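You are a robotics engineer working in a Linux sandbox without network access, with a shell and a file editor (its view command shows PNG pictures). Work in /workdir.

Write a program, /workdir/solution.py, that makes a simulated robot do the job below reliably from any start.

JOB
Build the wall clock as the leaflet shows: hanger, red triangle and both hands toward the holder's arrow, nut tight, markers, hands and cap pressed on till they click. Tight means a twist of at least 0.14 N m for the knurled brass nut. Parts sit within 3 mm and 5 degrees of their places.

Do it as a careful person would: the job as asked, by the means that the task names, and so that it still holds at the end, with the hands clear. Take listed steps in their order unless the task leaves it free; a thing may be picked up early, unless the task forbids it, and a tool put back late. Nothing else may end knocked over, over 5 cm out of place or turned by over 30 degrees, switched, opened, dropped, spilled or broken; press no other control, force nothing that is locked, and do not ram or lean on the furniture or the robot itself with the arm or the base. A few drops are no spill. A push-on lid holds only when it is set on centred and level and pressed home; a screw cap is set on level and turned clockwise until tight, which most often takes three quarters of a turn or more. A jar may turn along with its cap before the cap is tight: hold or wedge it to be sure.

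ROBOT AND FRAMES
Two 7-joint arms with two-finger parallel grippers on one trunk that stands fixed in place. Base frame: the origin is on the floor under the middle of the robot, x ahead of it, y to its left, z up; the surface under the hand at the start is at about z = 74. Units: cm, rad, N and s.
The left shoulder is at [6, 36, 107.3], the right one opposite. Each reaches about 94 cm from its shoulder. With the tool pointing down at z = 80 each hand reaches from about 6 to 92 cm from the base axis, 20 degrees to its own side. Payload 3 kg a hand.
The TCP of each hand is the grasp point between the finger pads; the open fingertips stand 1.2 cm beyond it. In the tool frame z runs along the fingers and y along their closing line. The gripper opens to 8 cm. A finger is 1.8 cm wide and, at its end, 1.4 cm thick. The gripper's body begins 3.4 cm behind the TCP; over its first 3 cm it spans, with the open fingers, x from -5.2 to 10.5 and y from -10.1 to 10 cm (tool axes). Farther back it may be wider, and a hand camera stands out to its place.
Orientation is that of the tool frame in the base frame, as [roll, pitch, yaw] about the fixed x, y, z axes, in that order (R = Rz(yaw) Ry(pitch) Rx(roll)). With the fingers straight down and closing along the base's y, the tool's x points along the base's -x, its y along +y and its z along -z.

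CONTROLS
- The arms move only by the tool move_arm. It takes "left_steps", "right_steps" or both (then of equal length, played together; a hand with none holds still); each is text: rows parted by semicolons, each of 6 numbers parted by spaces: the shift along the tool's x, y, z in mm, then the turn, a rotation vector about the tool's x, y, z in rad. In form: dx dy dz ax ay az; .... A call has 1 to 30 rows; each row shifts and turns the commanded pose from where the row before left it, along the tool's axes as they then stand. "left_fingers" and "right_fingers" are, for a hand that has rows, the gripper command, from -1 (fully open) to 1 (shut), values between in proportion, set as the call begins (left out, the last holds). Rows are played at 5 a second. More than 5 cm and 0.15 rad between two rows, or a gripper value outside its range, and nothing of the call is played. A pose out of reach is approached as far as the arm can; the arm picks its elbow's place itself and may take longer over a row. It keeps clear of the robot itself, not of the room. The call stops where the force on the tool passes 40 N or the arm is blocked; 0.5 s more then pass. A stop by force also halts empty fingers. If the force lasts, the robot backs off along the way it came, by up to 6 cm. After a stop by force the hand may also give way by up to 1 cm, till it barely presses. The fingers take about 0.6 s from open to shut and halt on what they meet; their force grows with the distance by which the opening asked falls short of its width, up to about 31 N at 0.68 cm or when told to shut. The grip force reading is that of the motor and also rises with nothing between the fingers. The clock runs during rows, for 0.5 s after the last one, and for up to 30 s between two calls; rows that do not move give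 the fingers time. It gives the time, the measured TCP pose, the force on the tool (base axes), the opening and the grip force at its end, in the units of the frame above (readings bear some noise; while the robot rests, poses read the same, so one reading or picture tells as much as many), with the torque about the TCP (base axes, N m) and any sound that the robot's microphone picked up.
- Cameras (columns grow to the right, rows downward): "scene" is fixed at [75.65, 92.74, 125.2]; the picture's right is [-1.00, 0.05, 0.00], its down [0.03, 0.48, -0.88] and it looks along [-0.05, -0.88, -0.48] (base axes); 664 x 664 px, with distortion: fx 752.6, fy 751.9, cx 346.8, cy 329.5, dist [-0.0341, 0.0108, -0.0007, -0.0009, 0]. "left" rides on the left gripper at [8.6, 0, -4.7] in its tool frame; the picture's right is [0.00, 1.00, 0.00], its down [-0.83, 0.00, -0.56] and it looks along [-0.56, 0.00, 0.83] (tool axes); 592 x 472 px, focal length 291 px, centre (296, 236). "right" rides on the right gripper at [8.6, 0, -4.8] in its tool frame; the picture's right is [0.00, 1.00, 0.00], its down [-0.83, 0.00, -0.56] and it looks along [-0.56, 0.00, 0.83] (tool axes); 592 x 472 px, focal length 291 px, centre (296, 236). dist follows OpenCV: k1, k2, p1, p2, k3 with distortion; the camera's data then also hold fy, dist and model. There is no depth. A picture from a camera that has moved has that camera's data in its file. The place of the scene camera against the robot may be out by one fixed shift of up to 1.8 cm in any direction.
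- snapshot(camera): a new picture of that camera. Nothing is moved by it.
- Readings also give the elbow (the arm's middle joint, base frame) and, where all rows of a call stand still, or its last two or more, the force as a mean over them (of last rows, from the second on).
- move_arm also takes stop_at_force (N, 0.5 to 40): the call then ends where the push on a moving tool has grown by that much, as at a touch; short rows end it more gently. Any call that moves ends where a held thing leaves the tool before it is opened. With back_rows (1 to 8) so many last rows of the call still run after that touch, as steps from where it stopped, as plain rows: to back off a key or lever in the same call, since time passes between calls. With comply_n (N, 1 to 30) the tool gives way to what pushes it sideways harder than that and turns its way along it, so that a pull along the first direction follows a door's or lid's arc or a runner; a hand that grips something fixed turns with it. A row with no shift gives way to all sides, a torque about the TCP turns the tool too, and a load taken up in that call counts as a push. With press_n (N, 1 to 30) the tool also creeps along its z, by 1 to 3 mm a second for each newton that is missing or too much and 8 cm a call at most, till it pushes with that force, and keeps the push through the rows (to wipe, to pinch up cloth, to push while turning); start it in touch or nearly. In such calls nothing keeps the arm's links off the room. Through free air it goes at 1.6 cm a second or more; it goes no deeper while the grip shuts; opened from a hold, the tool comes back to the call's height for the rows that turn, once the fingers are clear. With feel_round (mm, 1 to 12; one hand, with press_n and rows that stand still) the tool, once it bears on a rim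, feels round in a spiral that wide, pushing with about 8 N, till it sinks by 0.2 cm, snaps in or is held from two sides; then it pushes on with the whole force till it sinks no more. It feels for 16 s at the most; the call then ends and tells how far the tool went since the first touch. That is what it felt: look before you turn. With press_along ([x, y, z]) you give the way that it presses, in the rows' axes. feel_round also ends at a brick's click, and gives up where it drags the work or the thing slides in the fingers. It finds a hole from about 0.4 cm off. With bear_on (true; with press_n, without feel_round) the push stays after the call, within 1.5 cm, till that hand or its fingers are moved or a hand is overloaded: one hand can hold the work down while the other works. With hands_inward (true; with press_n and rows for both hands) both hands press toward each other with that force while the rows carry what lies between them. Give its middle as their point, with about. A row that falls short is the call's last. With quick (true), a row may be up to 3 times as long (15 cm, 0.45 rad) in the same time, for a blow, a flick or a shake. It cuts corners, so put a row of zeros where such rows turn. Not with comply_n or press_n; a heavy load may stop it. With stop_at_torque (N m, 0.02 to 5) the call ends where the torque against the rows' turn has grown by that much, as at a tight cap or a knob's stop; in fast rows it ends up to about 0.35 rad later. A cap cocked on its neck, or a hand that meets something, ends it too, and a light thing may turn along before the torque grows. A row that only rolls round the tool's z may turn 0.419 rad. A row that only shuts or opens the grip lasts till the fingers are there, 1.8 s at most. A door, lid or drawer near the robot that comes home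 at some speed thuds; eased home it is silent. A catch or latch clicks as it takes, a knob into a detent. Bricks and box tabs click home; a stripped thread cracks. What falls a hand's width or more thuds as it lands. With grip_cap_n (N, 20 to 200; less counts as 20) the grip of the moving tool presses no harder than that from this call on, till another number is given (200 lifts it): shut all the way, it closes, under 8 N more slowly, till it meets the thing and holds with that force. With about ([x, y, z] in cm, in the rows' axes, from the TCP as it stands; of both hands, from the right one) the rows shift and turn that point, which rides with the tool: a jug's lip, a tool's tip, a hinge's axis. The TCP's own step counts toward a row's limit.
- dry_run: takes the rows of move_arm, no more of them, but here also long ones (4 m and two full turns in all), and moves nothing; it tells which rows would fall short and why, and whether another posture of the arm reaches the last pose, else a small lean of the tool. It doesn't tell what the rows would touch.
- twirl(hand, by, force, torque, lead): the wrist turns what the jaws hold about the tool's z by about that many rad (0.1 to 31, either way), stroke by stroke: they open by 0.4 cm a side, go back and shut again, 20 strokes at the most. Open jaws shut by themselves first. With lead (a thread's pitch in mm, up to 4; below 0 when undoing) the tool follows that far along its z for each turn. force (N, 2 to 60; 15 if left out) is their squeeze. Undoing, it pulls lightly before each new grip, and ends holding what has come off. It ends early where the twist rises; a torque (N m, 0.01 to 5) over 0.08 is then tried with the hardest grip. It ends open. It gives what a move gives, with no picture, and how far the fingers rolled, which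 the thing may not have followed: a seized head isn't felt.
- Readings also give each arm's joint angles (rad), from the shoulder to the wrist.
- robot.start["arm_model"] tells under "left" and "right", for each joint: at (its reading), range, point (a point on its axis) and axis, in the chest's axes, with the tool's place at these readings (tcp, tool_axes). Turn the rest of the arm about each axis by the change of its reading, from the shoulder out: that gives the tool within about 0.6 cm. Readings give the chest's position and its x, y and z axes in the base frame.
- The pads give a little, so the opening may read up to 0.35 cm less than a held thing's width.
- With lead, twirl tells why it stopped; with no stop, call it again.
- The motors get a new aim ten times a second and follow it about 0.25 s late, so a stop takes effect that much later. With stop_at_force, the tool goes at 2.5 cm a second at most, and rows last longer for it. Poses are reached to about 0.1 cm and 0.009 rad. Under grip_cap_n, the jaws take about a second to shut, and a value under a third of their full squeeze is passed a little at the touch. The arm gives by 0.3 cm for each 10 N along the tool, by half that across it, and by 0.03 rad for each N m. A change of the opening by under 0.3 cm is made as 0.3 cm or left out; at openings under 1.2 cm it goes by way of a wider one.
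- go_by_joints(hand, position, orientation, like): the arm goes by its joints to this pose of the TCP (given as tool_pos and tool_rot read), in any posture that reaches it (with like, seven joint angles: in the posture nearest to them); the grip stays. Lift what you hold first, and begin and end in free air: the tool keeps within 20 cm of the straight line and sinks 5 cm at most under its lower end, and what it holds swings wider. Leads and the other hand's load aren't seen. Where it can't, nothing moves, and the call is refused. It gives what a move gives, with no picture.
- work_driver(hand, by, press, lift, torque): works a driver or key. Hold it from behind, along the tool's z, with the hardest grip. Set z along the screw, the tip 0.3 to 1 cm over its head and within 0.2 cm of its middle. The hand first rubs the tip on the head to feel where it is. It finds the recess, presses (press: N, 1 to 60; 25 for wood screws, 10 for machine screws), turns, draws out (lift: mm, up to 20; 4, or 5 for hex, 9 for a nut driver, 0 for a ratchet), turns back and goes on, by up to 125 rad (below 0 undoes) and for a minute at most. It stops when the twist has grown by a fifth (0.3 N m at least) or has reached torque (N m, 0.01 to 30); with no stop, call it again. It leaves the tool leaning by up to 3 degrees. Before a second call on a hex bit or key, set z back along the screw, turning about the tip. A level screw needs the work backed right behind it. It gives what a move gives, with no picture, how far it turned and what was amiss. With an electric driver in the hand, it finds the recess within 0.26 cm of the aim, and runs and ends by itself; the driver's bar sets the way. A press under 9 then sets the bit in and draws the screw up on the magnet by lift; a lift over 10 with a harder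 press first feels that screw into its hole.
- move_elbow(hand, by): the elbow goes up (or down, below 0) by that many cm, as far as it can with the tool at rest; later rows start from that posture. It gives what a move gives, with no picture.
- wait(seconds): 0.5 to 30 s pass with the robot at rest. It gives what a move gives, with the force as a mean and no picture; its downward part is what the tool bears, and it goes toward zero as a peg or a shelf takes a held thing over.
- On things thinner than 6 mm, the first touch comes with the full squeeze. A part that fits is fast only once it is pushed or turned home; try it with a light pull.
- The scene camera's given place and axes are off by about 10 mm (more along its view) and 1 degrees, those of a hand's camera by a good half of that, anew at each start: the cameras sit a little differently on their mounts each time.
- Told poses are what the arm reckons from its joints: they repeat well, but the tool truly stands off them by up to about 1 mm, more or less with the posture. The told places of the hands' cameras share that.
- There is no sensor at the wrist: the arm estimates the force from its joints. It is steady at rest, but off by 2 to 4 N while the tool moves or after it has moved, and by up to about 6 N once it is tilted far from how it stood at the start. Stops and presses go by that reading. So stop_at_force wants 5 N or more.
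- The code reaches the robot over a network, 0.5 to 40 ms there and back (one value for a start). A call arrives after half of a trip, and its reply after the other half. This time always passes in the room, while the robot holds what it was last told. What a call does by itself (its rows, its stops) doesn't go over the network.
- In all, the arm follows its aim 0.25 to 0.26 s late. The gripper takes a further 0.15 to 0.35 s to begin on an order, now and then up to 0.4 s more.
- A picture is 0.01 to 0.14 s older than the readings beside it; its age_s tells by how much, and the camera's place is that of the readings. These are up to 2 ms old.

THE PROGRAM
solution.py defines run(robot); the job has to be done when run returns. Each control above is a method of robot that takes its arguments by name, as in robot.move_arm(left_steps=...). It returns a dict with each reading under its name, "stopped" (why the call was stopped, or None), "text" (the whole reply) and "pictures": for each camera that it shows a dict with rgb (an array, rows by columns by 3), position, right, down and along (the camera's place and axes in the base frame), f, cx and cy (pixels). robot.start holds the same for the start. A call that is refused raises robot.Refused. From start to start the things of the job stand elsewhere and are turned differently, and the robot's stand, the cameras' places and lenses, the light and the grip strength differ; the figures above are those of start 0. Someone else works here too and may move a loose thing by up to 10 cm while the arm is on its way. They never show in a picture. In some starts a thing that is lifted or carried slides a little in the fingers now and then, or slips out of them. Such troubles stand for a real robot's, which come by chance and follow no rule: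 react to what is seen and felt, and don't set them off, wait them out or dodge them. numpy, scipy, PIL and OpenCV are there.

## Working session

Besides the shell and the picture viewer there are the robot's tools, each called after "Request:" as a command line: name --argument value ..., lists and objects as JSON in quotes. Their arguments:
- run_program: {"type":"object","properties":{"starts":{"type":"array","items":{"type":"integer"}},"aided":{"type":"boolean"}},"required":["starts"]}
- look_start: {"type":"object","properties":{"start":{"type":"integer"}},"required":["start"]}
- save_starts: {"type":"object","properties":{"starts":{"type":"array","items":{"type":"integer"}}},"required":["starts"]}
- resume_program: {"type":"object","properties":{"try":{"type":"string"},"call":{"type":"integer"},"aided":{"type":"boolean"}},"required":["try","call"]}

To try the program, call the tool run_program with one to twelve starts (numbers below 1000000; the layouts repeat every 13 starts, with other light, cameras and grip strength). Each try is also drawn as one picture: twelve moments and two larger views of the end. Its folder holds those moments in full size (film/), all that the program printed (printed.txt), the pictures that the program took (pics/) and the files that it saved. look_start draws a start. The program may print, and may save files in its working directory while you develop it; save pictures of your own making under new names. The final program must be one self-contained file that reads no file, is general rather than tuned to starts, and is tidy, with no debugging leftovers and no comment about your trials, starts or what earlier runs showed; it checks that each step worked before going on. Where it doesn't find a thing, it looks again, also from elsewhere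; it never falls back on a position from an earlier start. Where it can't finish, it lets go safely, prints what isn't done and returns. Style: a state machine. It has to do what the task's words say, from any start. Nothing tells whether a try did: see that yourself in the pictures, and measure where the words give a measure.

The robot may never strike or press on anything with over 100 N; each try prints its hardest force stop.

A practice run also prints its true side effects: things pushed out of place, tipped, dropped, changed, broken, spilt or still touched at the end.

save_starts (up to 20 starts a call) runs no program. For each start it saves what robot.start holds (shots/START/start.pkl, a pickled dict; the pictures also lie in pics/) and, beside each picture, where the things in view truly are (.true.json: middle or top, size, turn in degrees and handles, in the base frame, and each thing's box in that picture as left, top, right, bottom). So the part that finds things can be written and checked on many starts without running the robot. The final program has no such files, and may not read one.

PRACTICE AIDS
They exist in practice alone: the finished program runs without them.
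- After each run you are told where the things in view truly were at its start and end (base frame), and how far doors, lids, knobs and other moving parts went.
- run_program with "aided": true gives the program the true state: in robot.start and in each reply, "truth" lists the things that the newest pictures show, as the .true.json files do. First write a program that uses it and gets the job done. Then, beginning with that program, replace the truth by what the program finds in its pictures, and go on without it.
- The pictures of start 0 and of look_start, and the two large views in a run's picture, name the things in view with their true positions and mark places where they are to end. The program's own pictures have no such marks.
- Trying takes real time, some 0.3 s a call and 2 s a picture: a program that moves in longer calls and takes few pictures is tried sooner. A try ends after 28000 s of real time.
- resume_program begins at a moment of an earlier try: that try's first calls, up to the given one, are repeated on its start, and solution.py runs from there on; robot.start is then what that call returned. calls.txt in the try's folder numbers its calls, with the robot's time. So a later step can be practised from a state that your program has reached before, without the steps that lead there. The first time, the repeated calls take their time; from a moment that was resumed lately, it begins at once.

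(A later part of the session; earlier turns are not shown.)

Request:
run_program --starts '[45,46,47,48,49,50,51,52,53,54,55,56]' --aided true

```text
start 45: the program ran to its end; ended at 1196 s after 733 calls; force stops 0; side effects: none; picture: runs/067_start45/film.png
truly, at the start (base frame, cm): clock movement middle [88.9, 35.9, 77.4], turned -14.0 degrees; red rubber spacer middle [81.8, -10.6, 75.8], turned -93.0 degrees; blue resin dial middle [62.0, 43.3, 80.5], turned -105.0 degrees; steel washer middle [81.5, -16.6, 75.7], turned -93.0 degrees; knurled brass nut middle [81.2, -22.6, 75.2], turned -93.0 degrees; large gold marker middle [59.7, -4.2, 75.6], turned -83.0 degrees; large gold marker middle [60.2, -8.4, 75.6], turned -83.0 degrees; large gold marker middle [64.1, -3.7, 75.6], turned -83.0 degrees; large gold marker middle [64.6, -7.9, 75.6], turned -83.0 degrees; small white marker middle [60.7, -12.6, 75.6], turned -83.0 degrees; small white marker middle [61.2, -16.8, 75.6], turned -83.0 degrees; small white marker middle [61.7, -20.9, 75.6], turned -83.0 degrees; small white marker middle [62.1, -25.1, 75.6], turned -83.0 degrees; small white marker middle [65.1, -12.1, 75.6], turned -83.0 degrees; small white marker middle [65.5, -16.3, 75.6], turned -83.0 degrees; small white marker middle [66.0, -20.4, 75.6], turned -83.0 degrees
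truly, at the end (base frame, cm): blue resin dial middle [73.0, 15.1, 77.8], turned -90.0 degrees; knurled brass nut middle [73.0, 15.1, 78.9], turned -104.0 degrees; large gold marker middle [80.8, 15.1, 78.5], turned -59.0 degrees; large gold marker middle [73.0, 7.3, 78.5], turned -71.0 degrees; large gold marker middle [73.0, 22.9, 78.5], turned -54.0 degrees; large gold marker middle [65.2, 15.1, 78.5], turned -63.0 degrees; small white marker middle [79.7, 19.0, 78.5], turned -57.0 degrees; small white marker middle [79.7, 11.2, 78.5], turned -63.0 degrees; small white marker middle [76.9, 8.4, 78.5], turned -72.0 degrees; small white marker middle [66.2, 19.0, 78.5], turned -47.0 degrees; small white marker middle [76.9, 21.9, 78.5], turned -56.0 degrees; small white marker middle [69.1, 21.9, 78.5], turned -61.0 degrees; small white marker middle [69.1, 8.4, 78.5], turned -68.0 degrees; small white marker middle [66.2, 11.2, 78.5], turned -52.0 degrees; short hour hand middle [74.9, 15.1, 79.8], turned -90.0 degrees; long minute hand middle [75.9, 15.1, 80.7], turned -90.0 degrees
the clock is built

start 46: the program ran to its end; ended at 1261 s after 779 calls; force stops 0; side effects: none; picture: runs/067_start46/film.png
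truly, at the start (base frame, cm): clock movement middle [85.5, 40.0, 77.4], turned -2.0 degrees; red rubber spacer middle [85.2, -5.8, 75.8], turned -86.0 degrees; blue resin dial middle [68.3, 45.7, 80.5], turned -63.0 degrees; steel washer middle [85.5, -11.8, 75.7], turned -86.0 degrees; knurled brass nut middle [85.9, -17.8, 75.2], turned -86.0 degrees; large gold marker middle [66.3, -3.9, 75.6], turned -93.0 degrees; large gold marker middle [66.0, -8.1, 75.6], turned -93.0 degrees; large gold marker middle [70.7, -4.2, 75.6], turned -93.0 degrees; large gold marker middle [70.4, -8.4, 75.6], turned -93.0 degrees; small white marker middle [65.8, -12.3, 75.6], turned -93.0 degrees; small white marker middle [65.6, -16.5, 75.6], turned -93.0 degrees; small white marker middle [65.3, -20.7, 75.6], turned -93.0 degrees; small white marker middle [65.1, -24.9, 75.6], turned -93.0 degrees; small white marker middle [70.2, -12.6, 75.6], turned -93.0 degrees; small white marker middle [70.0, -16.7, 75.6], turned -93.0 degrees; small white marker middle [69.7, -20.9, 75.6], turned -93.0 degrees
truly, at the end (base frame, cm): blue resin dial middle [73.1, 14.9, 77.8], turned -92.0 degrees; knurled brass nut middle [73.1, 14.9, 78.9], turned -107.0 degrees; large gold marker middle [80.9, 14.7, 78.5], turned -60.0 degrees; large gold marker middle [72.9, 7.1, 78.5], turned -86.0 degrees; large gold marker middle [73.3, 22.7, 78.5], turned -54.0 degrees; large gold marker middle [65.3, 15.1, 78.5], turned -78.0 degrees; small white marker middle [80.0, 18.6, 78.5], turned -72.0 degrees; small white marker middle [79.8, 10.8, 78.5], turned -64.0 degrees; small white marker middle [76.8, 8.0, 78.5], turned -72.0 degrees; small white marker middle [66.5, 19.0, 78.5], turned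 -61.0 degrees; small white marker middle [77.2, 21.5, 78.5], turned -71.0 degrees; small white marker middle [69.4, 21.7, 78.5], turned -60.0 degrees; small white marker middle [69.0, 8.2, 78.5], turned -68.0 degrees; small white marker middle [66.2, 11.2, 78.5], turned -64.0 degrees; short hour hand middle [74.9, 14.9, 79.8], turned -91.0 degrees; long minute hand middle [75.9, 14.9, 80.7], turned -91.0 degrees
the clock is built

start 47: the program ran to its end; ended at 567 s after 340 calls; force stops 0; side effects: none; picture: runs/067_start47/film.png
truly, at the start (base frame, cm): clock movement middle [86.3, 35.2, 77.4], turned -55.0 degrees; red rubber spacer middle [84.1, -6.6, 75.8], turned -93.0 degrees; blue resin dial middle [66.0, 41.6, 80.5], turned -99.0 degrees; steel washer middle [83.8, -12.6, 75.7], turned -93.0 degrees; knurled brass nut middle [83.5, -18.6, 75.2], turned -93.0 degrees; large gold marker middle [59.5, -5.1, 75.6], turned -74.0 degrees; large gold marker middle [60.7, -9.1, 75.6], turned -74.0 degrees; large gold marker middle [63.8, -3.9, 75.6], turned -74.0 degrees; large gold marker middle [64.9, -7.9, 75.6], turned -74.0 degrees; small white marker middle [61.9, -13.2, 75.6], turned -74.0 degrees; small white marker middle [63.1, -17.2, 75.6], turned -74.0 degrees; small white marker middle [64.3, -21.2, 75.6], turned -74.0 degrees; small white marker middle [65.5, -25.3, 75.6], turned -74.0 degrees; small white marker middle [66.1, -11.9, 75.6], turned -74.0 degrees; small white marker middle [67.3, -16.0, 75.6], turned -74.0 degrees; small white marker middle [68.5, -20.0, 75.6], turned -74.0 degrees
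truly, at the end (base frame, cm): clock movement middle [74.2, 15.0, 78.3], turned -89.0 degrees; red rubber spacer middle [73.1, 15.0, 77.1], turned -74.0 degrees; blue resin dial middle [62.6, 36.5, 77.6], turned -101.0 degrees; steel washer middle [83.8, -12.6, 75.7], turned -93.0 degrees; knurled brass nut middle [83.5, -18.6, 75.2], turned -93.0 degrees; large gold marker middle [59.5, -5.1, 75.6], turned -74.0 degrees; large gold marker middle [60.7, -9.1, 75.6], turned -74.0 degrees; large gold marker middle [63.8, -3.9, 75.6], turned -74.0 degrees; large gold marker middle [64.9, -7.9, 75.6], turned -74.0 degrees; small white marker middle [61.9, -13.2, 75.6], turned -74.0 degrees; small white marker middle [63.1, -17.2, 75.6], turned -74.0 degrees; small white marker middle [64.3, -21.2, 75.6], turned -74.0 degrees; small white marker middle [65.5, -25.3, 75.6], turned -74.0 degrees; small white marker middle [66.1, -11.9, 75.6], turned -74.0 degrees; small white marker middle [67.3, -16.0, 75.6], turned -74.0 degrees; small white marker middle [68.5, -20.0, 75.6], turned -74.0 degrees
dial: the dial does not lie level where it should
dial: the dial does not lie level where it should
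dial: the dial does not lie level where it should
dial: the dial is not in sight on its stand
dial: the dial does not lie level where it should
dial: the dial does not lie level where it should
dial: the dial does not lie level where it should
dial: the dial does not lie level where it should
dial: the dial does not lie level where it should
dial: the dial does not lie level where it should
dial: the dial does not lie level where it should
dial: the dial does not lie level where it should
dial: the dial does not lie level where it should
dial: the dial does not lie level where it should
dial: the dial does not lie level where it should
dial: the dial does not lie level where it should
dial: the dial does not lie level where it should
dial: the dial does not lie level where it should
dial: the dial does not lie level where it should
dial: the dial does not lie level where it should
dial: the dial does not lie level where it should
dial: the dial does not lie level where it should
dial: the dial does not lie level where it should
dial: the dial does not lie level where it should
dial: the dial does not lie level where it should
not done: dial, washer, nut, running the nut down, aligning the dial, tightening the nut, gold marker, gold marker, gold marker, gold marker, pressing

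start 48: the program ran to its end; ended at 1214 s after 740 calls; force stops 0; side effects: none; picture: runs/067_start48/film.png
truly, at the start (base frame, cm): clock movement middle [83.4, 43.1, 77.4], turned 16.0 degrees; red rubber spacer middle [81.8, -10.3, 75.8], turned -99.0 degrees; blue resin dial middle [59.2, 44.7, 80.5], turned -100.0 degrees; steel washer middle [80.8, -16.2, 75.7], turned -99.0 degrees; knurled brass nut middle [79.8, -22.2, 75.2], turned -99.0 degrees; large gold marker middle [57.7, -3.9, 75.6], turned -89.0 degrees; large gold marker middle [57.8, -8.1, 75.6], turned -89.0 degrees; large gold marker middle [62.1, -3.8, 75.6], turned -89.0 degrees; large gold marker middle [62.2, -8.0, 75.6], turned -89.0 degrees; small white marker middle [57.9, -12.3, 75.6], turned -89.0 degrees; small white marker middle [58.0, -16.5, 75.6], turned -89.0 degrees; small white marker middle [58.1, -20.7, 75.6], turned -89.0 degrees; small white marker middle [58.2, -24.9, 75.6], turned -89.0 degrees; small white marker middle [62.3, -12.2, 75.6], turned -89.0 degrees; small white marker middle [62.4, -16.4, 75.6], turned -89.0 degrees; small white marker middle [62.5, -20.6, 75.6], turned -89.0 degrees
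truly, at the end (base frame, cm): blue resin dial middle [73.0, 15.1, 77.8], turned -90.0 degrees; knurled brass nut middle [73.1, 15.1, 78.9], turned -114.0 degrees; large gold marker middle [80.8, 15.1, 78.5], turned -59.0 degrees; large gold marker middle [73.0, 7.3, 78.5], turned -87.0 degrees; large gold marker middle [73.0, 22.9, 78.5], turned -55.0 degrees; large gold marker middle [65.2, 15.2, 78.5], turned -78.0 degrees; small white marker middle [79.8, 19.0, 78.5], turned -58.0 degrees; small white marker middle [79.8, 11.2, 78.5], turned -64.0 degrees; small white marker middle [76.9, 8.4, 78.5], turned -72.0 degrees; small white marker middle [66.3, 19.1, 78.5], turned -61.0 degrees; small white marker middle [76.9, 21.9, 78.5], turned -56.0 degrees; small white marker middle [69.1, 21.9, 78.5], turned -61.0 degrees; small white marker middle [69.1, 8.4, 78.5], turned -69.0 degrees; small white marker middle [66.3, 11.3, 78.5], turned -65.0 degrees; short hour hand middle [74.9, 15.0, 79.8], turned -91.0 degrees; long minute hand middle [75.9, 15.1, 80.7], turned -90.0 degrees
hour hand: the hour hand is no longer where it was
the clock is built

start 49: the program ran to its end; ended at 1267 s after 794 calls; force stops 0; side effects: none; picture: runs/067_start49/film.png
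truly, at the start (base frame, cm): clock movement middle [85.4, 35.6, 77.4], turned -4.0 degrees; red rubber spacer middle [74.9, -11.1, 75.8], turned -91.0 degrees; blue resin dial middle [66.5, 47.3, 80.5], turned -125.0 degrees; steel washer middle [74.8, -17.1, 75.7], turned -91.0 degrees; knurled brass nut middle [74.7, -23.1, 75.2], turned -91.0 degrees; large gold marker middle [58.0, -2.8, 75.6], turned -89.0 degrees; large gold marker middle [58.1, -7.0, 75.6], turned -89.0 degrees; large gold marker middle [62.4, -2.7, 75.6], turned -89.0 degrees; large gold marker middle [62.5, -6.9, 75.6], turned -89.0 degrees; small white marker middle [58.1, -11.2, 75.6], turned -89.0 degrees; small white marker middle [58.1, -15.4, 75.6], turned -89.0 degrees; small white marker middle [58.2, -19.6, 75.6], turned -89.0 degrees; small white marker middle [58.2, -23.8, 75.6], turned -89.0 degrees; small white marker middle [62.5, -11.1, 75.6], turned -89.0 degrees; small white marker middle [62.5, -15.3, 75.6], turned -89.0 degrees; small white marker middle [62.6, -19.5, 75.6], turned -89.0 degrees
truly, at the end (base frame, cm): blue resin dial middle [73.0, 15.1, 77.8], turned -91.0 degrees; knurled brass nut middle [73.1, 15.1, 78.9], turned -114.0 degrees; large gold marker middle [80.8, 15.0, 78.5], turned -59.0 degrees; large gold marker middle [72.9, 7.3, 78.5], turned -86.0 degrees; large gold marker middle [73.1, 22.9, 78.5], turned -55.0 degrees; large gold marker middle [65.2, 15.2, 78.5], turned -76.0 degrees; small white marker middle [79.8, 18.9, 78.5], turned -56.0 degrees; small white marker middle [79.7, 11.1, 78.5], turned -64.0 degrees; small white marker middle [76.8, 8.3, 78.5], turned -72.0 degrees; small white marker middle [66.3, 19.1, 78.5],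 turned -59.0 degrees; small white marker middle [77.0, 21.8, 78.5], turned -55.0 degrees; small white marker middle [69.2, 21.9, 78.5], turned -60.0 degrees; small white marker middle [69.0, 8.4, 78.5], turned -68.0 degrees; small white marker middle [66.2, 11.3, 78.5], turned -64.0 degrees; short hour hand middle [74.9, 15.1, 79.8], turned -91.0 degrees; long minute hand middle [75.9, 15.1, 80.7], turned -90.0 degrees
the clock is built

start 50: the program ran to its end; ended at 1202 s after 743 calls; force stops 0; side effects: none; picture: runs/067_start50/film.png
truly, at the start (base frame, cm): clock movement middle [87.1, 37.5, 77.4], turned -15.0 degrees; red rubber spacer middle [81.3, -6.3, 75.8], turned -78.0 degrees; blue resin dial middle [65.7, 46.4, 80.5], turned -111.0 degrees; steel washer middle [82.6, -12.2, 75.7], turned -78.0 degrees; knurled brass nut middle [83.8, -18.0, 75.2], turned -78.0 degrees; large gold marker middle [62.6, -2.0, 75.6], turned -100.0 degrees; large gold marker middle [61.8, -6.1, 75.6], turned -100.0 degrees; large gold marker middle [66.9, -2.7, 75.6], turned -100.0 degrees; large gold marker middle [66.2, -6.9, 75.6], turned -100.0 degrees; small white marker middle [61.1, -10.3, 75.6], turned -100.0 degrees; small white marker middle [60.4, -14.4, 75.6], turned -100.0 degrees; small white marker middle [59.6, -18.5, 75.6], turned -100.0 degrees; small white marker middle [58.9, -22.7, 75.6], turned -100.0 degrees; small white marker middle [65.4, -11.0, 75.6], turned -100.0 degrees; small white marker middle [64.7, -15.2, 75.6], turned -100.0 degrees; small white marker middle [64.0, -19.3, 75.6], turned -100.0 degrees
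truly, at the end (base frame, cm): blue resin dial middle [72.9, 14.9, 77.8], turned -91.0 degrees; knurled brass nut middle [73.0, 14.9, 78.9], turned -94.0 degrees; large gold marker middle [80.7, 14.8, 78.5], turned -120.0 degrees; large gold marker middle [72.8, 7.1, 78.5], turned -101.0 degrees; large gold marker middle [73.0, 22.7, 78.5], turned -114.0 degrees; large gold marker middle [65.1, 15.0, 78.5], turned -75.0 degrees; small white marker middle [79.7, 18.7, 78.5], turned -72.0 degrees; small white marker middle [79.6, 10.9, 78.5], turned -77.0 degrees; small white marker middle [76.8, 8.1, 78.5], turned -88.0 degrees; small white marker middle [66.2, 18.8, 78.5], turned -78.0 degrees; small white marker middle [76.9, 21.6, 78.5], turned -70.0 degrees; small white marker middle [69.1, 21.7, 78.5], turned -77.0 degrees; small white marker middle [69.0, 8.2, 78.5], turned -84.0 degrees; small white marker middle [66.1, 11.0, 78.5], turned -65.0 degrees; short hour hand middle [74.8, 14.9, 79.8], turned -91.0 degrees; long minute hand middle [75.8, 14.9, 80.7], turned -91.0 degrees
the clock is built

start 51: the program ran to its end; ended at 1279 s after 799 calls; force stops 0; side effects: none; picture: runs/067_start51/film.png
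truly, at the start (base frame, cm): clock movement middle [82.8, 40.5, 77.4], turned -19.0 degrees; red rubber spacer middle [86.6, -8.5, 75.8], turned -92.0 degrees; blue resin dial middle [64.5, 40.4, 80.5], turned -70.0 degrees; steel washer middle [86.3, -14.5, 75.7], turned -92.0 degrees; knurled brass nut middle [86.1, -20.5, 75.2], turned -92.0 degrees; large gold marker middle [64.9, -9.6, 75.6], turned -97.0 degrees; large gold marker middle [64.5, -13.7, 75.6], turned -97.0 degrees; large gold marker middle [69.3, -10.1, 75.6], turned -97.0 degrees; large gold marker middle [68.8, -14.2, 75.6], turned -97.0 degrees; small white marker middle [64.0, -17.9, 75.6], turned -97.0 degrees; small white marker middle [63.5, -22.1, 75.6], turned -97.0 degrees; small white marker middle [63.0, -26.3, 75.6], turned -97.0 degrees; small white marker middle [62.6, -30.4, 75.6], turned -97.0 degrees; small white marker middle [68.4, -18.4, 75.6], turned -97.0 degrees; small white marker middle [67.9, -22.6, 75.6], turned -97.0 degrees; small white marker middle [67.4, -26.8, 75.6], turned -97.0 degrees
truly, at the end (base frame, cm): blue resin dial middle [72.9, 15.0, 77.8], turned -91.0 degrees; knurled brass nut middle [73.0, 15.0, 78.9], turned -113.0 degrees; large gold marker middle [80.7, 14.9, 78.5], turned -59.0 degrees; large gold marker middle [72.8, 7.2, 78.5], turned -85.0 degrees; large gold marker middle [73.1, 22.8, 78.5], turned -55.0 degrees; large gold marker middle [65.1, 15.1, 78.5], turned -77.0 degrees; small white marker middle [79.7, 18.8, 78.5], turned -72.0 degrees; small white marker middle [79.6, 11.0, 78.5], turned -63.0 degrees; small white marker middle [76.7, 8.2, 78.5], turned -72.0 degrees; small white marker middle [66.2, 19.0, 78.5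], turned -61.0 degrees; small white marker middle [76.9, 21.7, 78.5], turned -70.0 degrees; small white marker middle [69.1, 21.8, 78.5], turned -61.0 degrees; small white marker middle [68.9, 8.3, 78.5], turned -69.0 degrees; small white marker middle [66.1, 11.2, 78.5], turned -67.0 degrees; short hour hand middle [74.8, 15.0, 79.8], turned -91.0 degrees; long minute hand middle [75.8, 14.9, 80.7], turned -91.0 degrees
the clock is built

start 52: the program ran to its end; ended at 1434 s after 916 calls; force stops 0; side effects: none; picture: runs/067_start52/film.png
truly, at the start (base frame, cm): clock movement middle [80.4, 40.3, 77.4], turned -22.0 degrees; red rubber spacer middle [83.4, -7.6, 75.8], turned -92.0 degrees; blue resin dial middle [63.3, 42.1, 80.5], turned -84.0 degrees; steel washer middle [83.3, -13.6, 75.7], turned -92.0 degrees; knurled brass nut middle [83.1, -19.6, 75.2], turned -92.0 degrees; large gold marker middle [64.7, -4.8, 75.6], turned -100.0 degrees; large gold marker middle [63.9, -9.0, 75.6], turned -100.0 degrees; large gold marker middle [69.0, -5.6, 75.6], turned -100.0 degrees; large gold marker middle [68.2, -9.8, 75.6], turned -100.0 degrees; small white marker middle [63.1, -13.1, 75.6], turned -100.0 degrees; small white marker middle [62.4, -17.2, 75.6], turned -100.0 degrees; small white marker middle [61.6, -21.4, 75.6], turned -100.0 degrees; small white marker middle [60.9, -25.5, 75.6], turned -100.0 degrees; small white marker middle [67.5, -13.9, 75.6], turned -100.0 degrees; small white marker middle [66.7, -18.0, 75.6], turned -100.0 degrees; small white marker middle [65.9, -22.2, 75.6], turned -100.0 degrees
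truly, at the end (base frame, cm): blue resin dial middle [73.0, 15.0, 77.8], turned -89.0 degrees; knurled brass nut middle [73.1, 15.0, 78.9], turned -98.0 degrees; large gold marker middle [80.8, 15.1, 78.5], turned -118.0 degrees; large gold marker middle [73.2, 7.2, 78.5], turned -86.0 degrees; large gold marker middle [72.9, 22.8, 78.5], turned -114.0 degrees; large gold marker middle [65.2, 14.9, 78.5], turned -77.0 degrees; small white marker middle [79.7, 19.0, 78.5], turned -73.0 degrees; small white marker middle [79.8, 11.2, 78.5], turned -78.0 degrees; small white marker middle [77.0, 8.3, 78.5], turned -87.0 degrees; small white marker middle [66.2, 18.8, 78.5], turned -58.0 degrees; small white marker middle [76.8, 21.8, 78.5], turned -70.0 degrees; small white marker middle [69.0, 21.7, 78.5], turned -76.0 degrees; small white marker middle [69.2, 8.2, 78.5], turned -84.0 degrees; small white marker middle [66.3, 11.0, 78.5], turned -66.0 degrees; short hour hand middle [74.9, 15.0, 79.8], turned -90.0 degrees; long minute hand middle [75.9, 15.0, 80.7], turned -90.0 degrees
movement: the movement is no longer where it was
movement: the left arm was stopped: stopped in row 7 (left hand): the held thing left the tool; the commanded pose is now the measured one
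movement: the movement is not in the fingers
movement: the movement is not down in its pocket
movement: the movement does not go on
movement: the movement does not go on
the clock is built

start 53: the program ran to its end; ended at 1179 s after 728 calls; force stops 1, the hardest at 40 N; side effects: none; picture: runs/067_start53/film.png
truly, at the start (base frame, cm): clock movement middle [87.0, 35.8, 77.4], turned -45.0 degrees; red rubber spacer middle [85.9, -9.3, 75.8], turned -97.0 degrees; blue resin dial middle [64.6, 37.0, 80.5], turned -92.0 degrees; steel washer middle [85.1, -15.3, 75.7], turned -97.0 degrees; knurled brass nut middle [84.4, -21.2, 75.2], turned -97.0 degrees; large gold marker middle [64.7, -8.1, 75.6], turned -85.0 degrees; large gold marker middle [65.0, -12.3, 75.6], turned -85.0 degrees; large gold marker middle [69.1, -7.8, 75.6], turned -85.0 degrees; large gold marker middle [69.4, -12.0, 75.6], turned -85.0 degrees; small white marker middle [65.4, -16.5, 75.6], turned -85.0 degrees; small white marker middle [65.7, -20.7, 75.6], turned -85.0 degrees; small white marker middle [66.0, -24.9, 75.6], turned -85.0 degrees; small white marker middle [66.4, -29.1, 75.6], turned -85.0 degrees; small white marker middle [69.7, -16.1, 75.6], turned -85.0 degrees; small white marker middle [70.1, -20.3, 75.6], turned -85.0 degrees; small white marker middle [70.4, -24.5, 75.6], turned -85.0 degrees
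truly, at the end (base frame, cm): blue resin dial middle [73.1, 15.0, 77.8], turned -91.0 degrees; knurled brass nut middle [73.1, 15.0, 78.9], turned -105.0 degrees; large gold marker middle [80.9, 14.9, 78.5], turned -60.0 degrees; large gold marker middle [73.0, 7.2, 78.5], turned -71.0 degrees; large gold marker middle [73.2, 22.8, 78.5], turned -55.0 degrees; large gold marker middle [65.3, 15.1, 78.5], turned -62.0 degrees; small white marker middle [79.9, 18.8, 78.5], turned -57.0 degrees; small white marker middle [79.8, 11.0, 78.5], turned -62.0 degrees; small white marker middle [76.9, 8.2, 78.5], turned -36.0 degrees; small white marker middle [66.4, 19.0, 78.5], turned -46.0 degrees; small white marker middle [77.1, 21.7, 78.5], turned -56.0 degrees; small white marker middle [69.3, 21.8, 78.5], turned -60.0 degrees; small white marker middle [69.1, 8.3, 78.5], turned -53.0 degrees; small white marker middle [66.3, 11.2, 78.5], turned -51.0 degrees; short hour hand middle [74.9, 15.0, 79.8], turned -90.0 degrees; long minute hand middle [75.9, 15.0, 80.7], turned -91.0 degrees
the clock is built

start 54: the program ran to its end; ended at 1247 s after 779 calls; force stops 0; side effects: none; picture: runs/067_start54/film.png
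truly, at the start (base frame, cm): clock movement middle [86.8, 37.9, 77.4], turned -18.0 degrees; red rubber spacer middle [84.8, -3.5, 75.8], turned -88.0 degrees; blue resin dial middle [66.9, 44.7, 80.5], turned -129.0 degrees; steel washer middle [85.0, -9.5, 75.7], turned -88.0 degrees; knurled brass nut middle [85.2, -15.5, 75.2], turned -88.0 degrees; large gold marker middle [60.4, -0.5, 75.6], turned -91.0 degrees; large gold marker middle [60.3, -4.7, 75.6], turned -91.0 degrees; large gold marker middle [64.8, -0.6, 75.6], turned -91.0 degrees; large gold marker middle [64.7, -4.8, 75.6], turned -91.0 degrees; small white marker middle [60.3, -8.9, 75.6], turned -91.0 degrees; small white marker middle [60.2, -13.1, 75.6], turned -91.0 degrees; small white marker middle [60.1, -17.3, 75.6], turned -91.0 degrees; small white marker middle [60.0, -21.5, 75.6], turned -91.0 degrees; small white marker middle [64.7, -9.0, 75.6], turned -91.0 degrees; small white marker middle [64.6, -13.2, 75.6], turned -91.0 degrees; small white marker middle [64.5, -17.4, 75.6], turned -91.0 degrees
truly, at the end (base frame, cm): blue resin dial middle [73.0, 15.1, 77.8], turned -90.0 degrees; knurled brass nut middle [73.1, 15.1, 78.9], turned -103.0 degrees; large gold marker middle [80.8, 15.1, 78.5], turned -75.0 degrees; large gold marker middle [73.0, 7.3, 78.5], turned -84.0 degrees; large gold marker middle [73.0, 22.9, 78.5], turned -55.0 degrees; large gold marker middle [65.2, 15.1, 78.5], turned -77.0 degrees; small white marker middle [79.8, 19.0, 78.5], turned -58.0 degrees; small white marker middle [79.8, 11.2, 78.5], turned -63.0 degrees; small white marker middle [76.9, 8.3, 78.5], turned -73.0 degrees; small white marker middle [66.2, 19.0, 78.5], turned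 -63.0 degrees; small white marker middle [76.9, 21.8, 78.5], turned -70.0 degrees; small white marker middle [69.1, 21.8, 78.5], turned -61.0 degrees; small white marker middle [69.1, 8.3, 78.5], turned -69.0 degrees; small white marker middle [66.2, 11.2, 78.5], turned -66.0 degrees; short hour hand middle [74.9, 15.1, 79.8], turned -91.0 degrees; long minute hand middle [75.9, 15.1, 80.7], turned -90.0 degrees
the clock is built

start 55: the program ran to its end; ended at 1239 s after 771 calls; force stops 0; side effects: none; picture: runs/067_start55/film.png
truly, at the start (base frame, cm): clock movement middle [81.7, 41.7, 77.4], turned -7.0 degrees; red rubber spacer middle [84.6, -0.6, 75.8], turned -93.0 degrees; blue resin dial middle [61.0, 40.0, 80.5], turned -135.0 degrees; steel washer middle [84.2, -6.6, 75.7], turned -93.0 degrees; knurled brass nut middle [83.9, -12.6, 75.2], turned -93.0 degrees; large gold marker middle [65.1, -1.4, 75.6], turned -102.0 degrees; large gold marker middle [64.2, -5.5, 75.6], turned -102.0 degrees; large gold marker middle [69.4, -2.3, 75.6], turned -102.0 degrees; large gold marker middle [68.5, -6.4, 75.6], turned -102.0 degrees; small white marker middle [63.4, -9.6, 75.6], turned -102.0 degrees; small white marker middle [62.5, -13.7, 75.6], turned -102.0 degrees; small white marker middle [61.6, -17.8, 75.6], turned -102.0 degrees; small white marker middle [60.8, -21.9, 75.6], turned -102.0 degrees; small white marker middle [67.7, -10.5, 75.6], turned -102.0 degrees; small white marker middle [66.8, -14.6, 75.6], turned -102.0 degrees; small white marker middle [65.9, -18.7, 75.6], turned -102.0 degrees
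truly, at the end (base frame, cm): blue resin dial middle [72.9, 15.1, 77.8], turned -91.0 degrees; knurled brass nut middle [73.0, 15.1, 78.9], turned -99.0 degrees; large gold marker middle [80.7, 14.9, 78.5], turned -119.0 degrees; large gold marker middle [72.8, 7.3, 78.5], turned -101.0 degrees; large gold marker middle [73.0, 22.9, 78.5], turned -114.0 degrees; large gold marker middle [65.1, 15.2, 78.5], turned -78.0 degrees; small white marker middle [79.7, 18.9, 78.5], turned -72.0 degrees; small white marker middle [79.6, 11.1, 78.5], turned -79.0 degrees; small white marker middle [76.7, 8.2, 78.5], turned -87.0 degrees; small white marker middle [66.2, 19.1, 78.5], turned -76.0 degrees; small white marker middle [76.9, 21.8, 78.5], turned -71.0 degrees; small white marker middle [69.1, 21.9, 78.5], turned -81.0 degrees; small white marker middle [68.9, 8.4, 78.5], turned -84.0 degrees; small white marker middle [66.1, 11.3, 78.5], turned -79.0 degrees; short hour hand middle [74.8, 14.9, 79.8], turned -94.0 degrees; long minute hand middle [75.8, 15.0, 80.7], turned -91.0 degrees
movement: the left arm was stopped: stopped in row 13 (left hand): the held thing left the tool; the commanded pose is now the measured one
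the clock is built

start 56: the program ran to its end; ended at 1212 s after 736 calls; force stops 0; side effects: none; picture: runs/067_start56/film.png
truly, at the start (base frame, cm): clock movement middle [84.4, 42.8, 77.4], turned -38.0 degrees; red rubber spacer middle [80.0, -9.6, 75.8], turned -80.0 degrees; blue resin dial middle [64.9, 35.5, 80.5], turned -94.0 degrees; steel washer middle [81.1, -15.5, 75.7], turned -80.0 degrees; knurled brass nut middle [82.2, -21.4, 75.2], turned -80.0 degrees; large gold marker middle [59.4, -5.5, 75.6], turned -86.0 degrees; large gold marker middle [59.6, -9.7, 75.6], turned -86.0 degrees; large gold marker middle [63.8, -5.3, 75.6], turned -86.0 degrees; large gold marker middle [64.0, -9.5, 75.6], turned -86.0 degrees; small white marker middle [59.9, -13.9, 75.6], turned -86.0 degrees; small white marker middle [60.1, -18.1, 75.6], turned -86.0 degrees; small white marker middle [60.4, -22.3, 75.6], turned -86.0 degrees; small white marker middle [60.7, -26.5, 75.6], turned -86.0 degrees; small white marker middle [64.3, -13.7, 75.6], turned -86.0 degrees; small white marker middle [64.5, -17.8, 75.6], turned -86.0 degrees; small white marker middle [64.8, -22.0, 75.6], turned -86.0 degrees
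truly, at the end (base frame, cm): blue resin dial middle [73.1, 14.9, 77.8], turned -89.0 degrees; knurled brass nut middle [73.1, 15.0, 78.9], turned -90.0 degrees; large gold marker middle [80.9, 15.0, 78.5], turned -60.0 degrees; large gold marker middle [73.1, 7.1, 78.5], turned -87.0 degrees; large gold marker middle [73.0, 22.7, 78.5], turned -55.0 degrees; large gold marker middle [65.3, 14.9, 78.5], turned -62.0 degrees; small white marker middle [79.8, 18.9, 78.5], turned -55.0 degrees; small white marker middle [79.8, 11.1, 78.5], turned -63.0 degrees; small white marker middle [77.0, 8.2, 78.5], turned -73.0 degrees; small white marker middle [66.3, 18.8, 78.5], turned -46.0 degrees; small white marker middle [76.9, 21.7, 78.5], turned -55.0 degrees; small white marker middle [69.1, 21.7, 78.5], turned -62.0 degrees; small white marker middle [69.2, 8.1, 78.5], turned -70.0 degrees; small white marker middle [66.3, 11.0, 78.5], turned -51.0 degrees; short hour hand middle [74.9, 15.0, 79.8], turned -90.0 degrees; long minute hand middle [75.9, 15.0, 80.7], turned -90.0 degrees
nut: the nut is no longer where it was
the clock is built
```

```bash
cd /workdir && ls && cat tmp/st.sh tmp/lg.sh && bash tmp/st.sh 067 200 | head -80
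```

```text
final_050.py
mk.py
pics
runs
shots
solution.py
src
src_bak_043
src_old
start0
tmp
#!/bin/bash
# st.sh run  : states and prints of a run
for d in /workdir/runs/$1*; do echo "== $d $(grep STATE $d/log.txt | tail -1)"; grep -n "PRINT\|Error\|SHORT\|thud\|left the" $d/log.txt | cut -c1-${2:-170}; done
#!/bin/bash
# lg.sh dir from to : condensed log
sed -n "$2,$3p" /workdir/runs/$1/log.txt | grep -v "^      err\|LOOK\|SCAN find_stray \[[0-9]*\] \|FIT sight\|FIT find_board\|dry_run" | cut -c1-${4:-190}
== /workdir/runs/067_start45 STATE inspect last inspection call 727 t 1177.8
1333:PRINT the clock is built
== /workdir/runs/067_start46 STATE inspect last inspection call 773 t 1242.7
1416:PRINT the clock is built
== /workdir/runs/067_start47 STATE recover dial call 339 t 563.6
196:PRINT dial: the dial does not lie level where it should
217:PRINT dial: the dial does not lie level where it should
234:PRINT dial: the dial does not lie level where it should
248:PRINT dial: the dial is not in sight on its stand
266:PRINT dial: the dial does not lie level where it should
283:PRINT dial: the dial does not lie level where it should
300:PRINT dial: the dial does not lie level where it should
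317:PRINT dial: the dial does not lie level where it should
334:PRINT dial: the dial does not lie level where it should
351:PRINT dial: the dial does not lie level where it should
360:PRINT dial: the dial does not lie level where it should
369:PRINT dial: the dial does not lie level where it should
378:PRINT dial: the dial does not lie level where it should
395:PRINT dial: the dial does not lie level where it should
412:PRINT dial: the dial does not lie level where it should
429:PRINT dial: the dial does not lie level where it should
446:PRINT dial: the dial does not lie level where it should
463:PRINT dial: the dial does not lie level where it should
480:PRINT dial: the dial does not lie level where it should
497:PRINT dial: the dial does not lie level where it should
506:PRINT dial: the dial does not lie level where it should
523:PRINT dial: the dial does not lie level where it should
540:PRINT dial: the dial does not lie level where it should
557:PRINT dial: the dial does not lie level where it should
574:PRINT dial: the dial does not lie level where it should
577:PRINT not done: dial, washer, nut, running the nut down, aligning the dial, tightening the nut, gold marker, gold marker, gold marker, gold marker, pressing the gold markers, white marker, white m
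== /workdir/runs/067_start48 STATE inspect last inspection call 734 t 1195.6
1100:PRINT hour hand: the hour hand is no longer where it was
1353:PRINT the clock is built
== /workdir/runs/067_start49 STATE inspect last inspection call 788 t 1249.1
1440:PRINT the clock is built
== /workdir/runs/067_start50 STATE inspect last inspection call 737 t 1183.4
1335:PRINT the clock is built
== /workdir/runs/067_start51 STATE inspect last inspection call 793 t 1260.9
1454:PRINT the clock is built
== /workdir/runs/067_start52 STATE inspect last inspection call 910 t 1415.4
95:PRINT movement: the movement is no longer where it was
135:   #87 l 18 [80.31 25.24  8.66] F [ 0.9  2.9 -0.6] tz 0.0 op 0.0 17.7 STOP stopped in row 7 (left hand): the held thing left the tool; the commanded pose is now the measured one
136:PRINT movement: the left arm was stopped: stopped in row 7 (left hand): the held thing left the tool; the commanded pose is now the measured one
183:PRINT movement: the movement is not in the fingers
192:PRINT movement: the movement is not down in its pocket
344:PRINT movement: the movement does not go on
466:PRINT movement: the movement does not go on
1743:PRINT the clock is built
== /workdir/runs/067_start53 STATE inspect last inspection call 722 t 1160.6
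142:   #92 r 8 [85.75 -9.33  2.43] F [0.2 0.1 0.3] tz -0.02 op 2.2 27.3 grip_cap_n=200 right=0.4 STOP stopped in row 5 (right hand): the held thing left the tool; the commanded pose is now the measure
144:   #94 r 8 [85.75 -9.33  2.43] F [0.1 0.1 0.3] tz -0.02 op 2.18 26.9 grip_cap_n=200 right=0.4 STOP stopped in row 6 (right hand): the held thing left the tool; the commanded pose is now the measur
1312:PRINT the clock is built
== /workdir/runs/067_start54 STATE inspect last inspection call 773 t 1228.5
1421:PRINT the clock is built
== /workdir/runs/067_start55 STATE inspect last inspection call 765 t 1220.4
93:   #73 l 19 [75.12 21.64  8.66] F [-0.8 -0.6  0.7] tz -0.03 op 0.0 16.7 STOP stopped in row 13 (left hand): the held thing left the tool; the commanded pose is now the measured one
94:PRINT movement: the left arm was stopped: stopped in row 13 (left hand): the held thing left the tool; the commanded pose is now the measured one
1388:PRINT the clock is built
== /workdir/runs/067_start56 STATE inspect last inspection call 730 t 1193.7
309:PRINT nut: the nut is no longer where it was
1336:PRINT the clock is built
```

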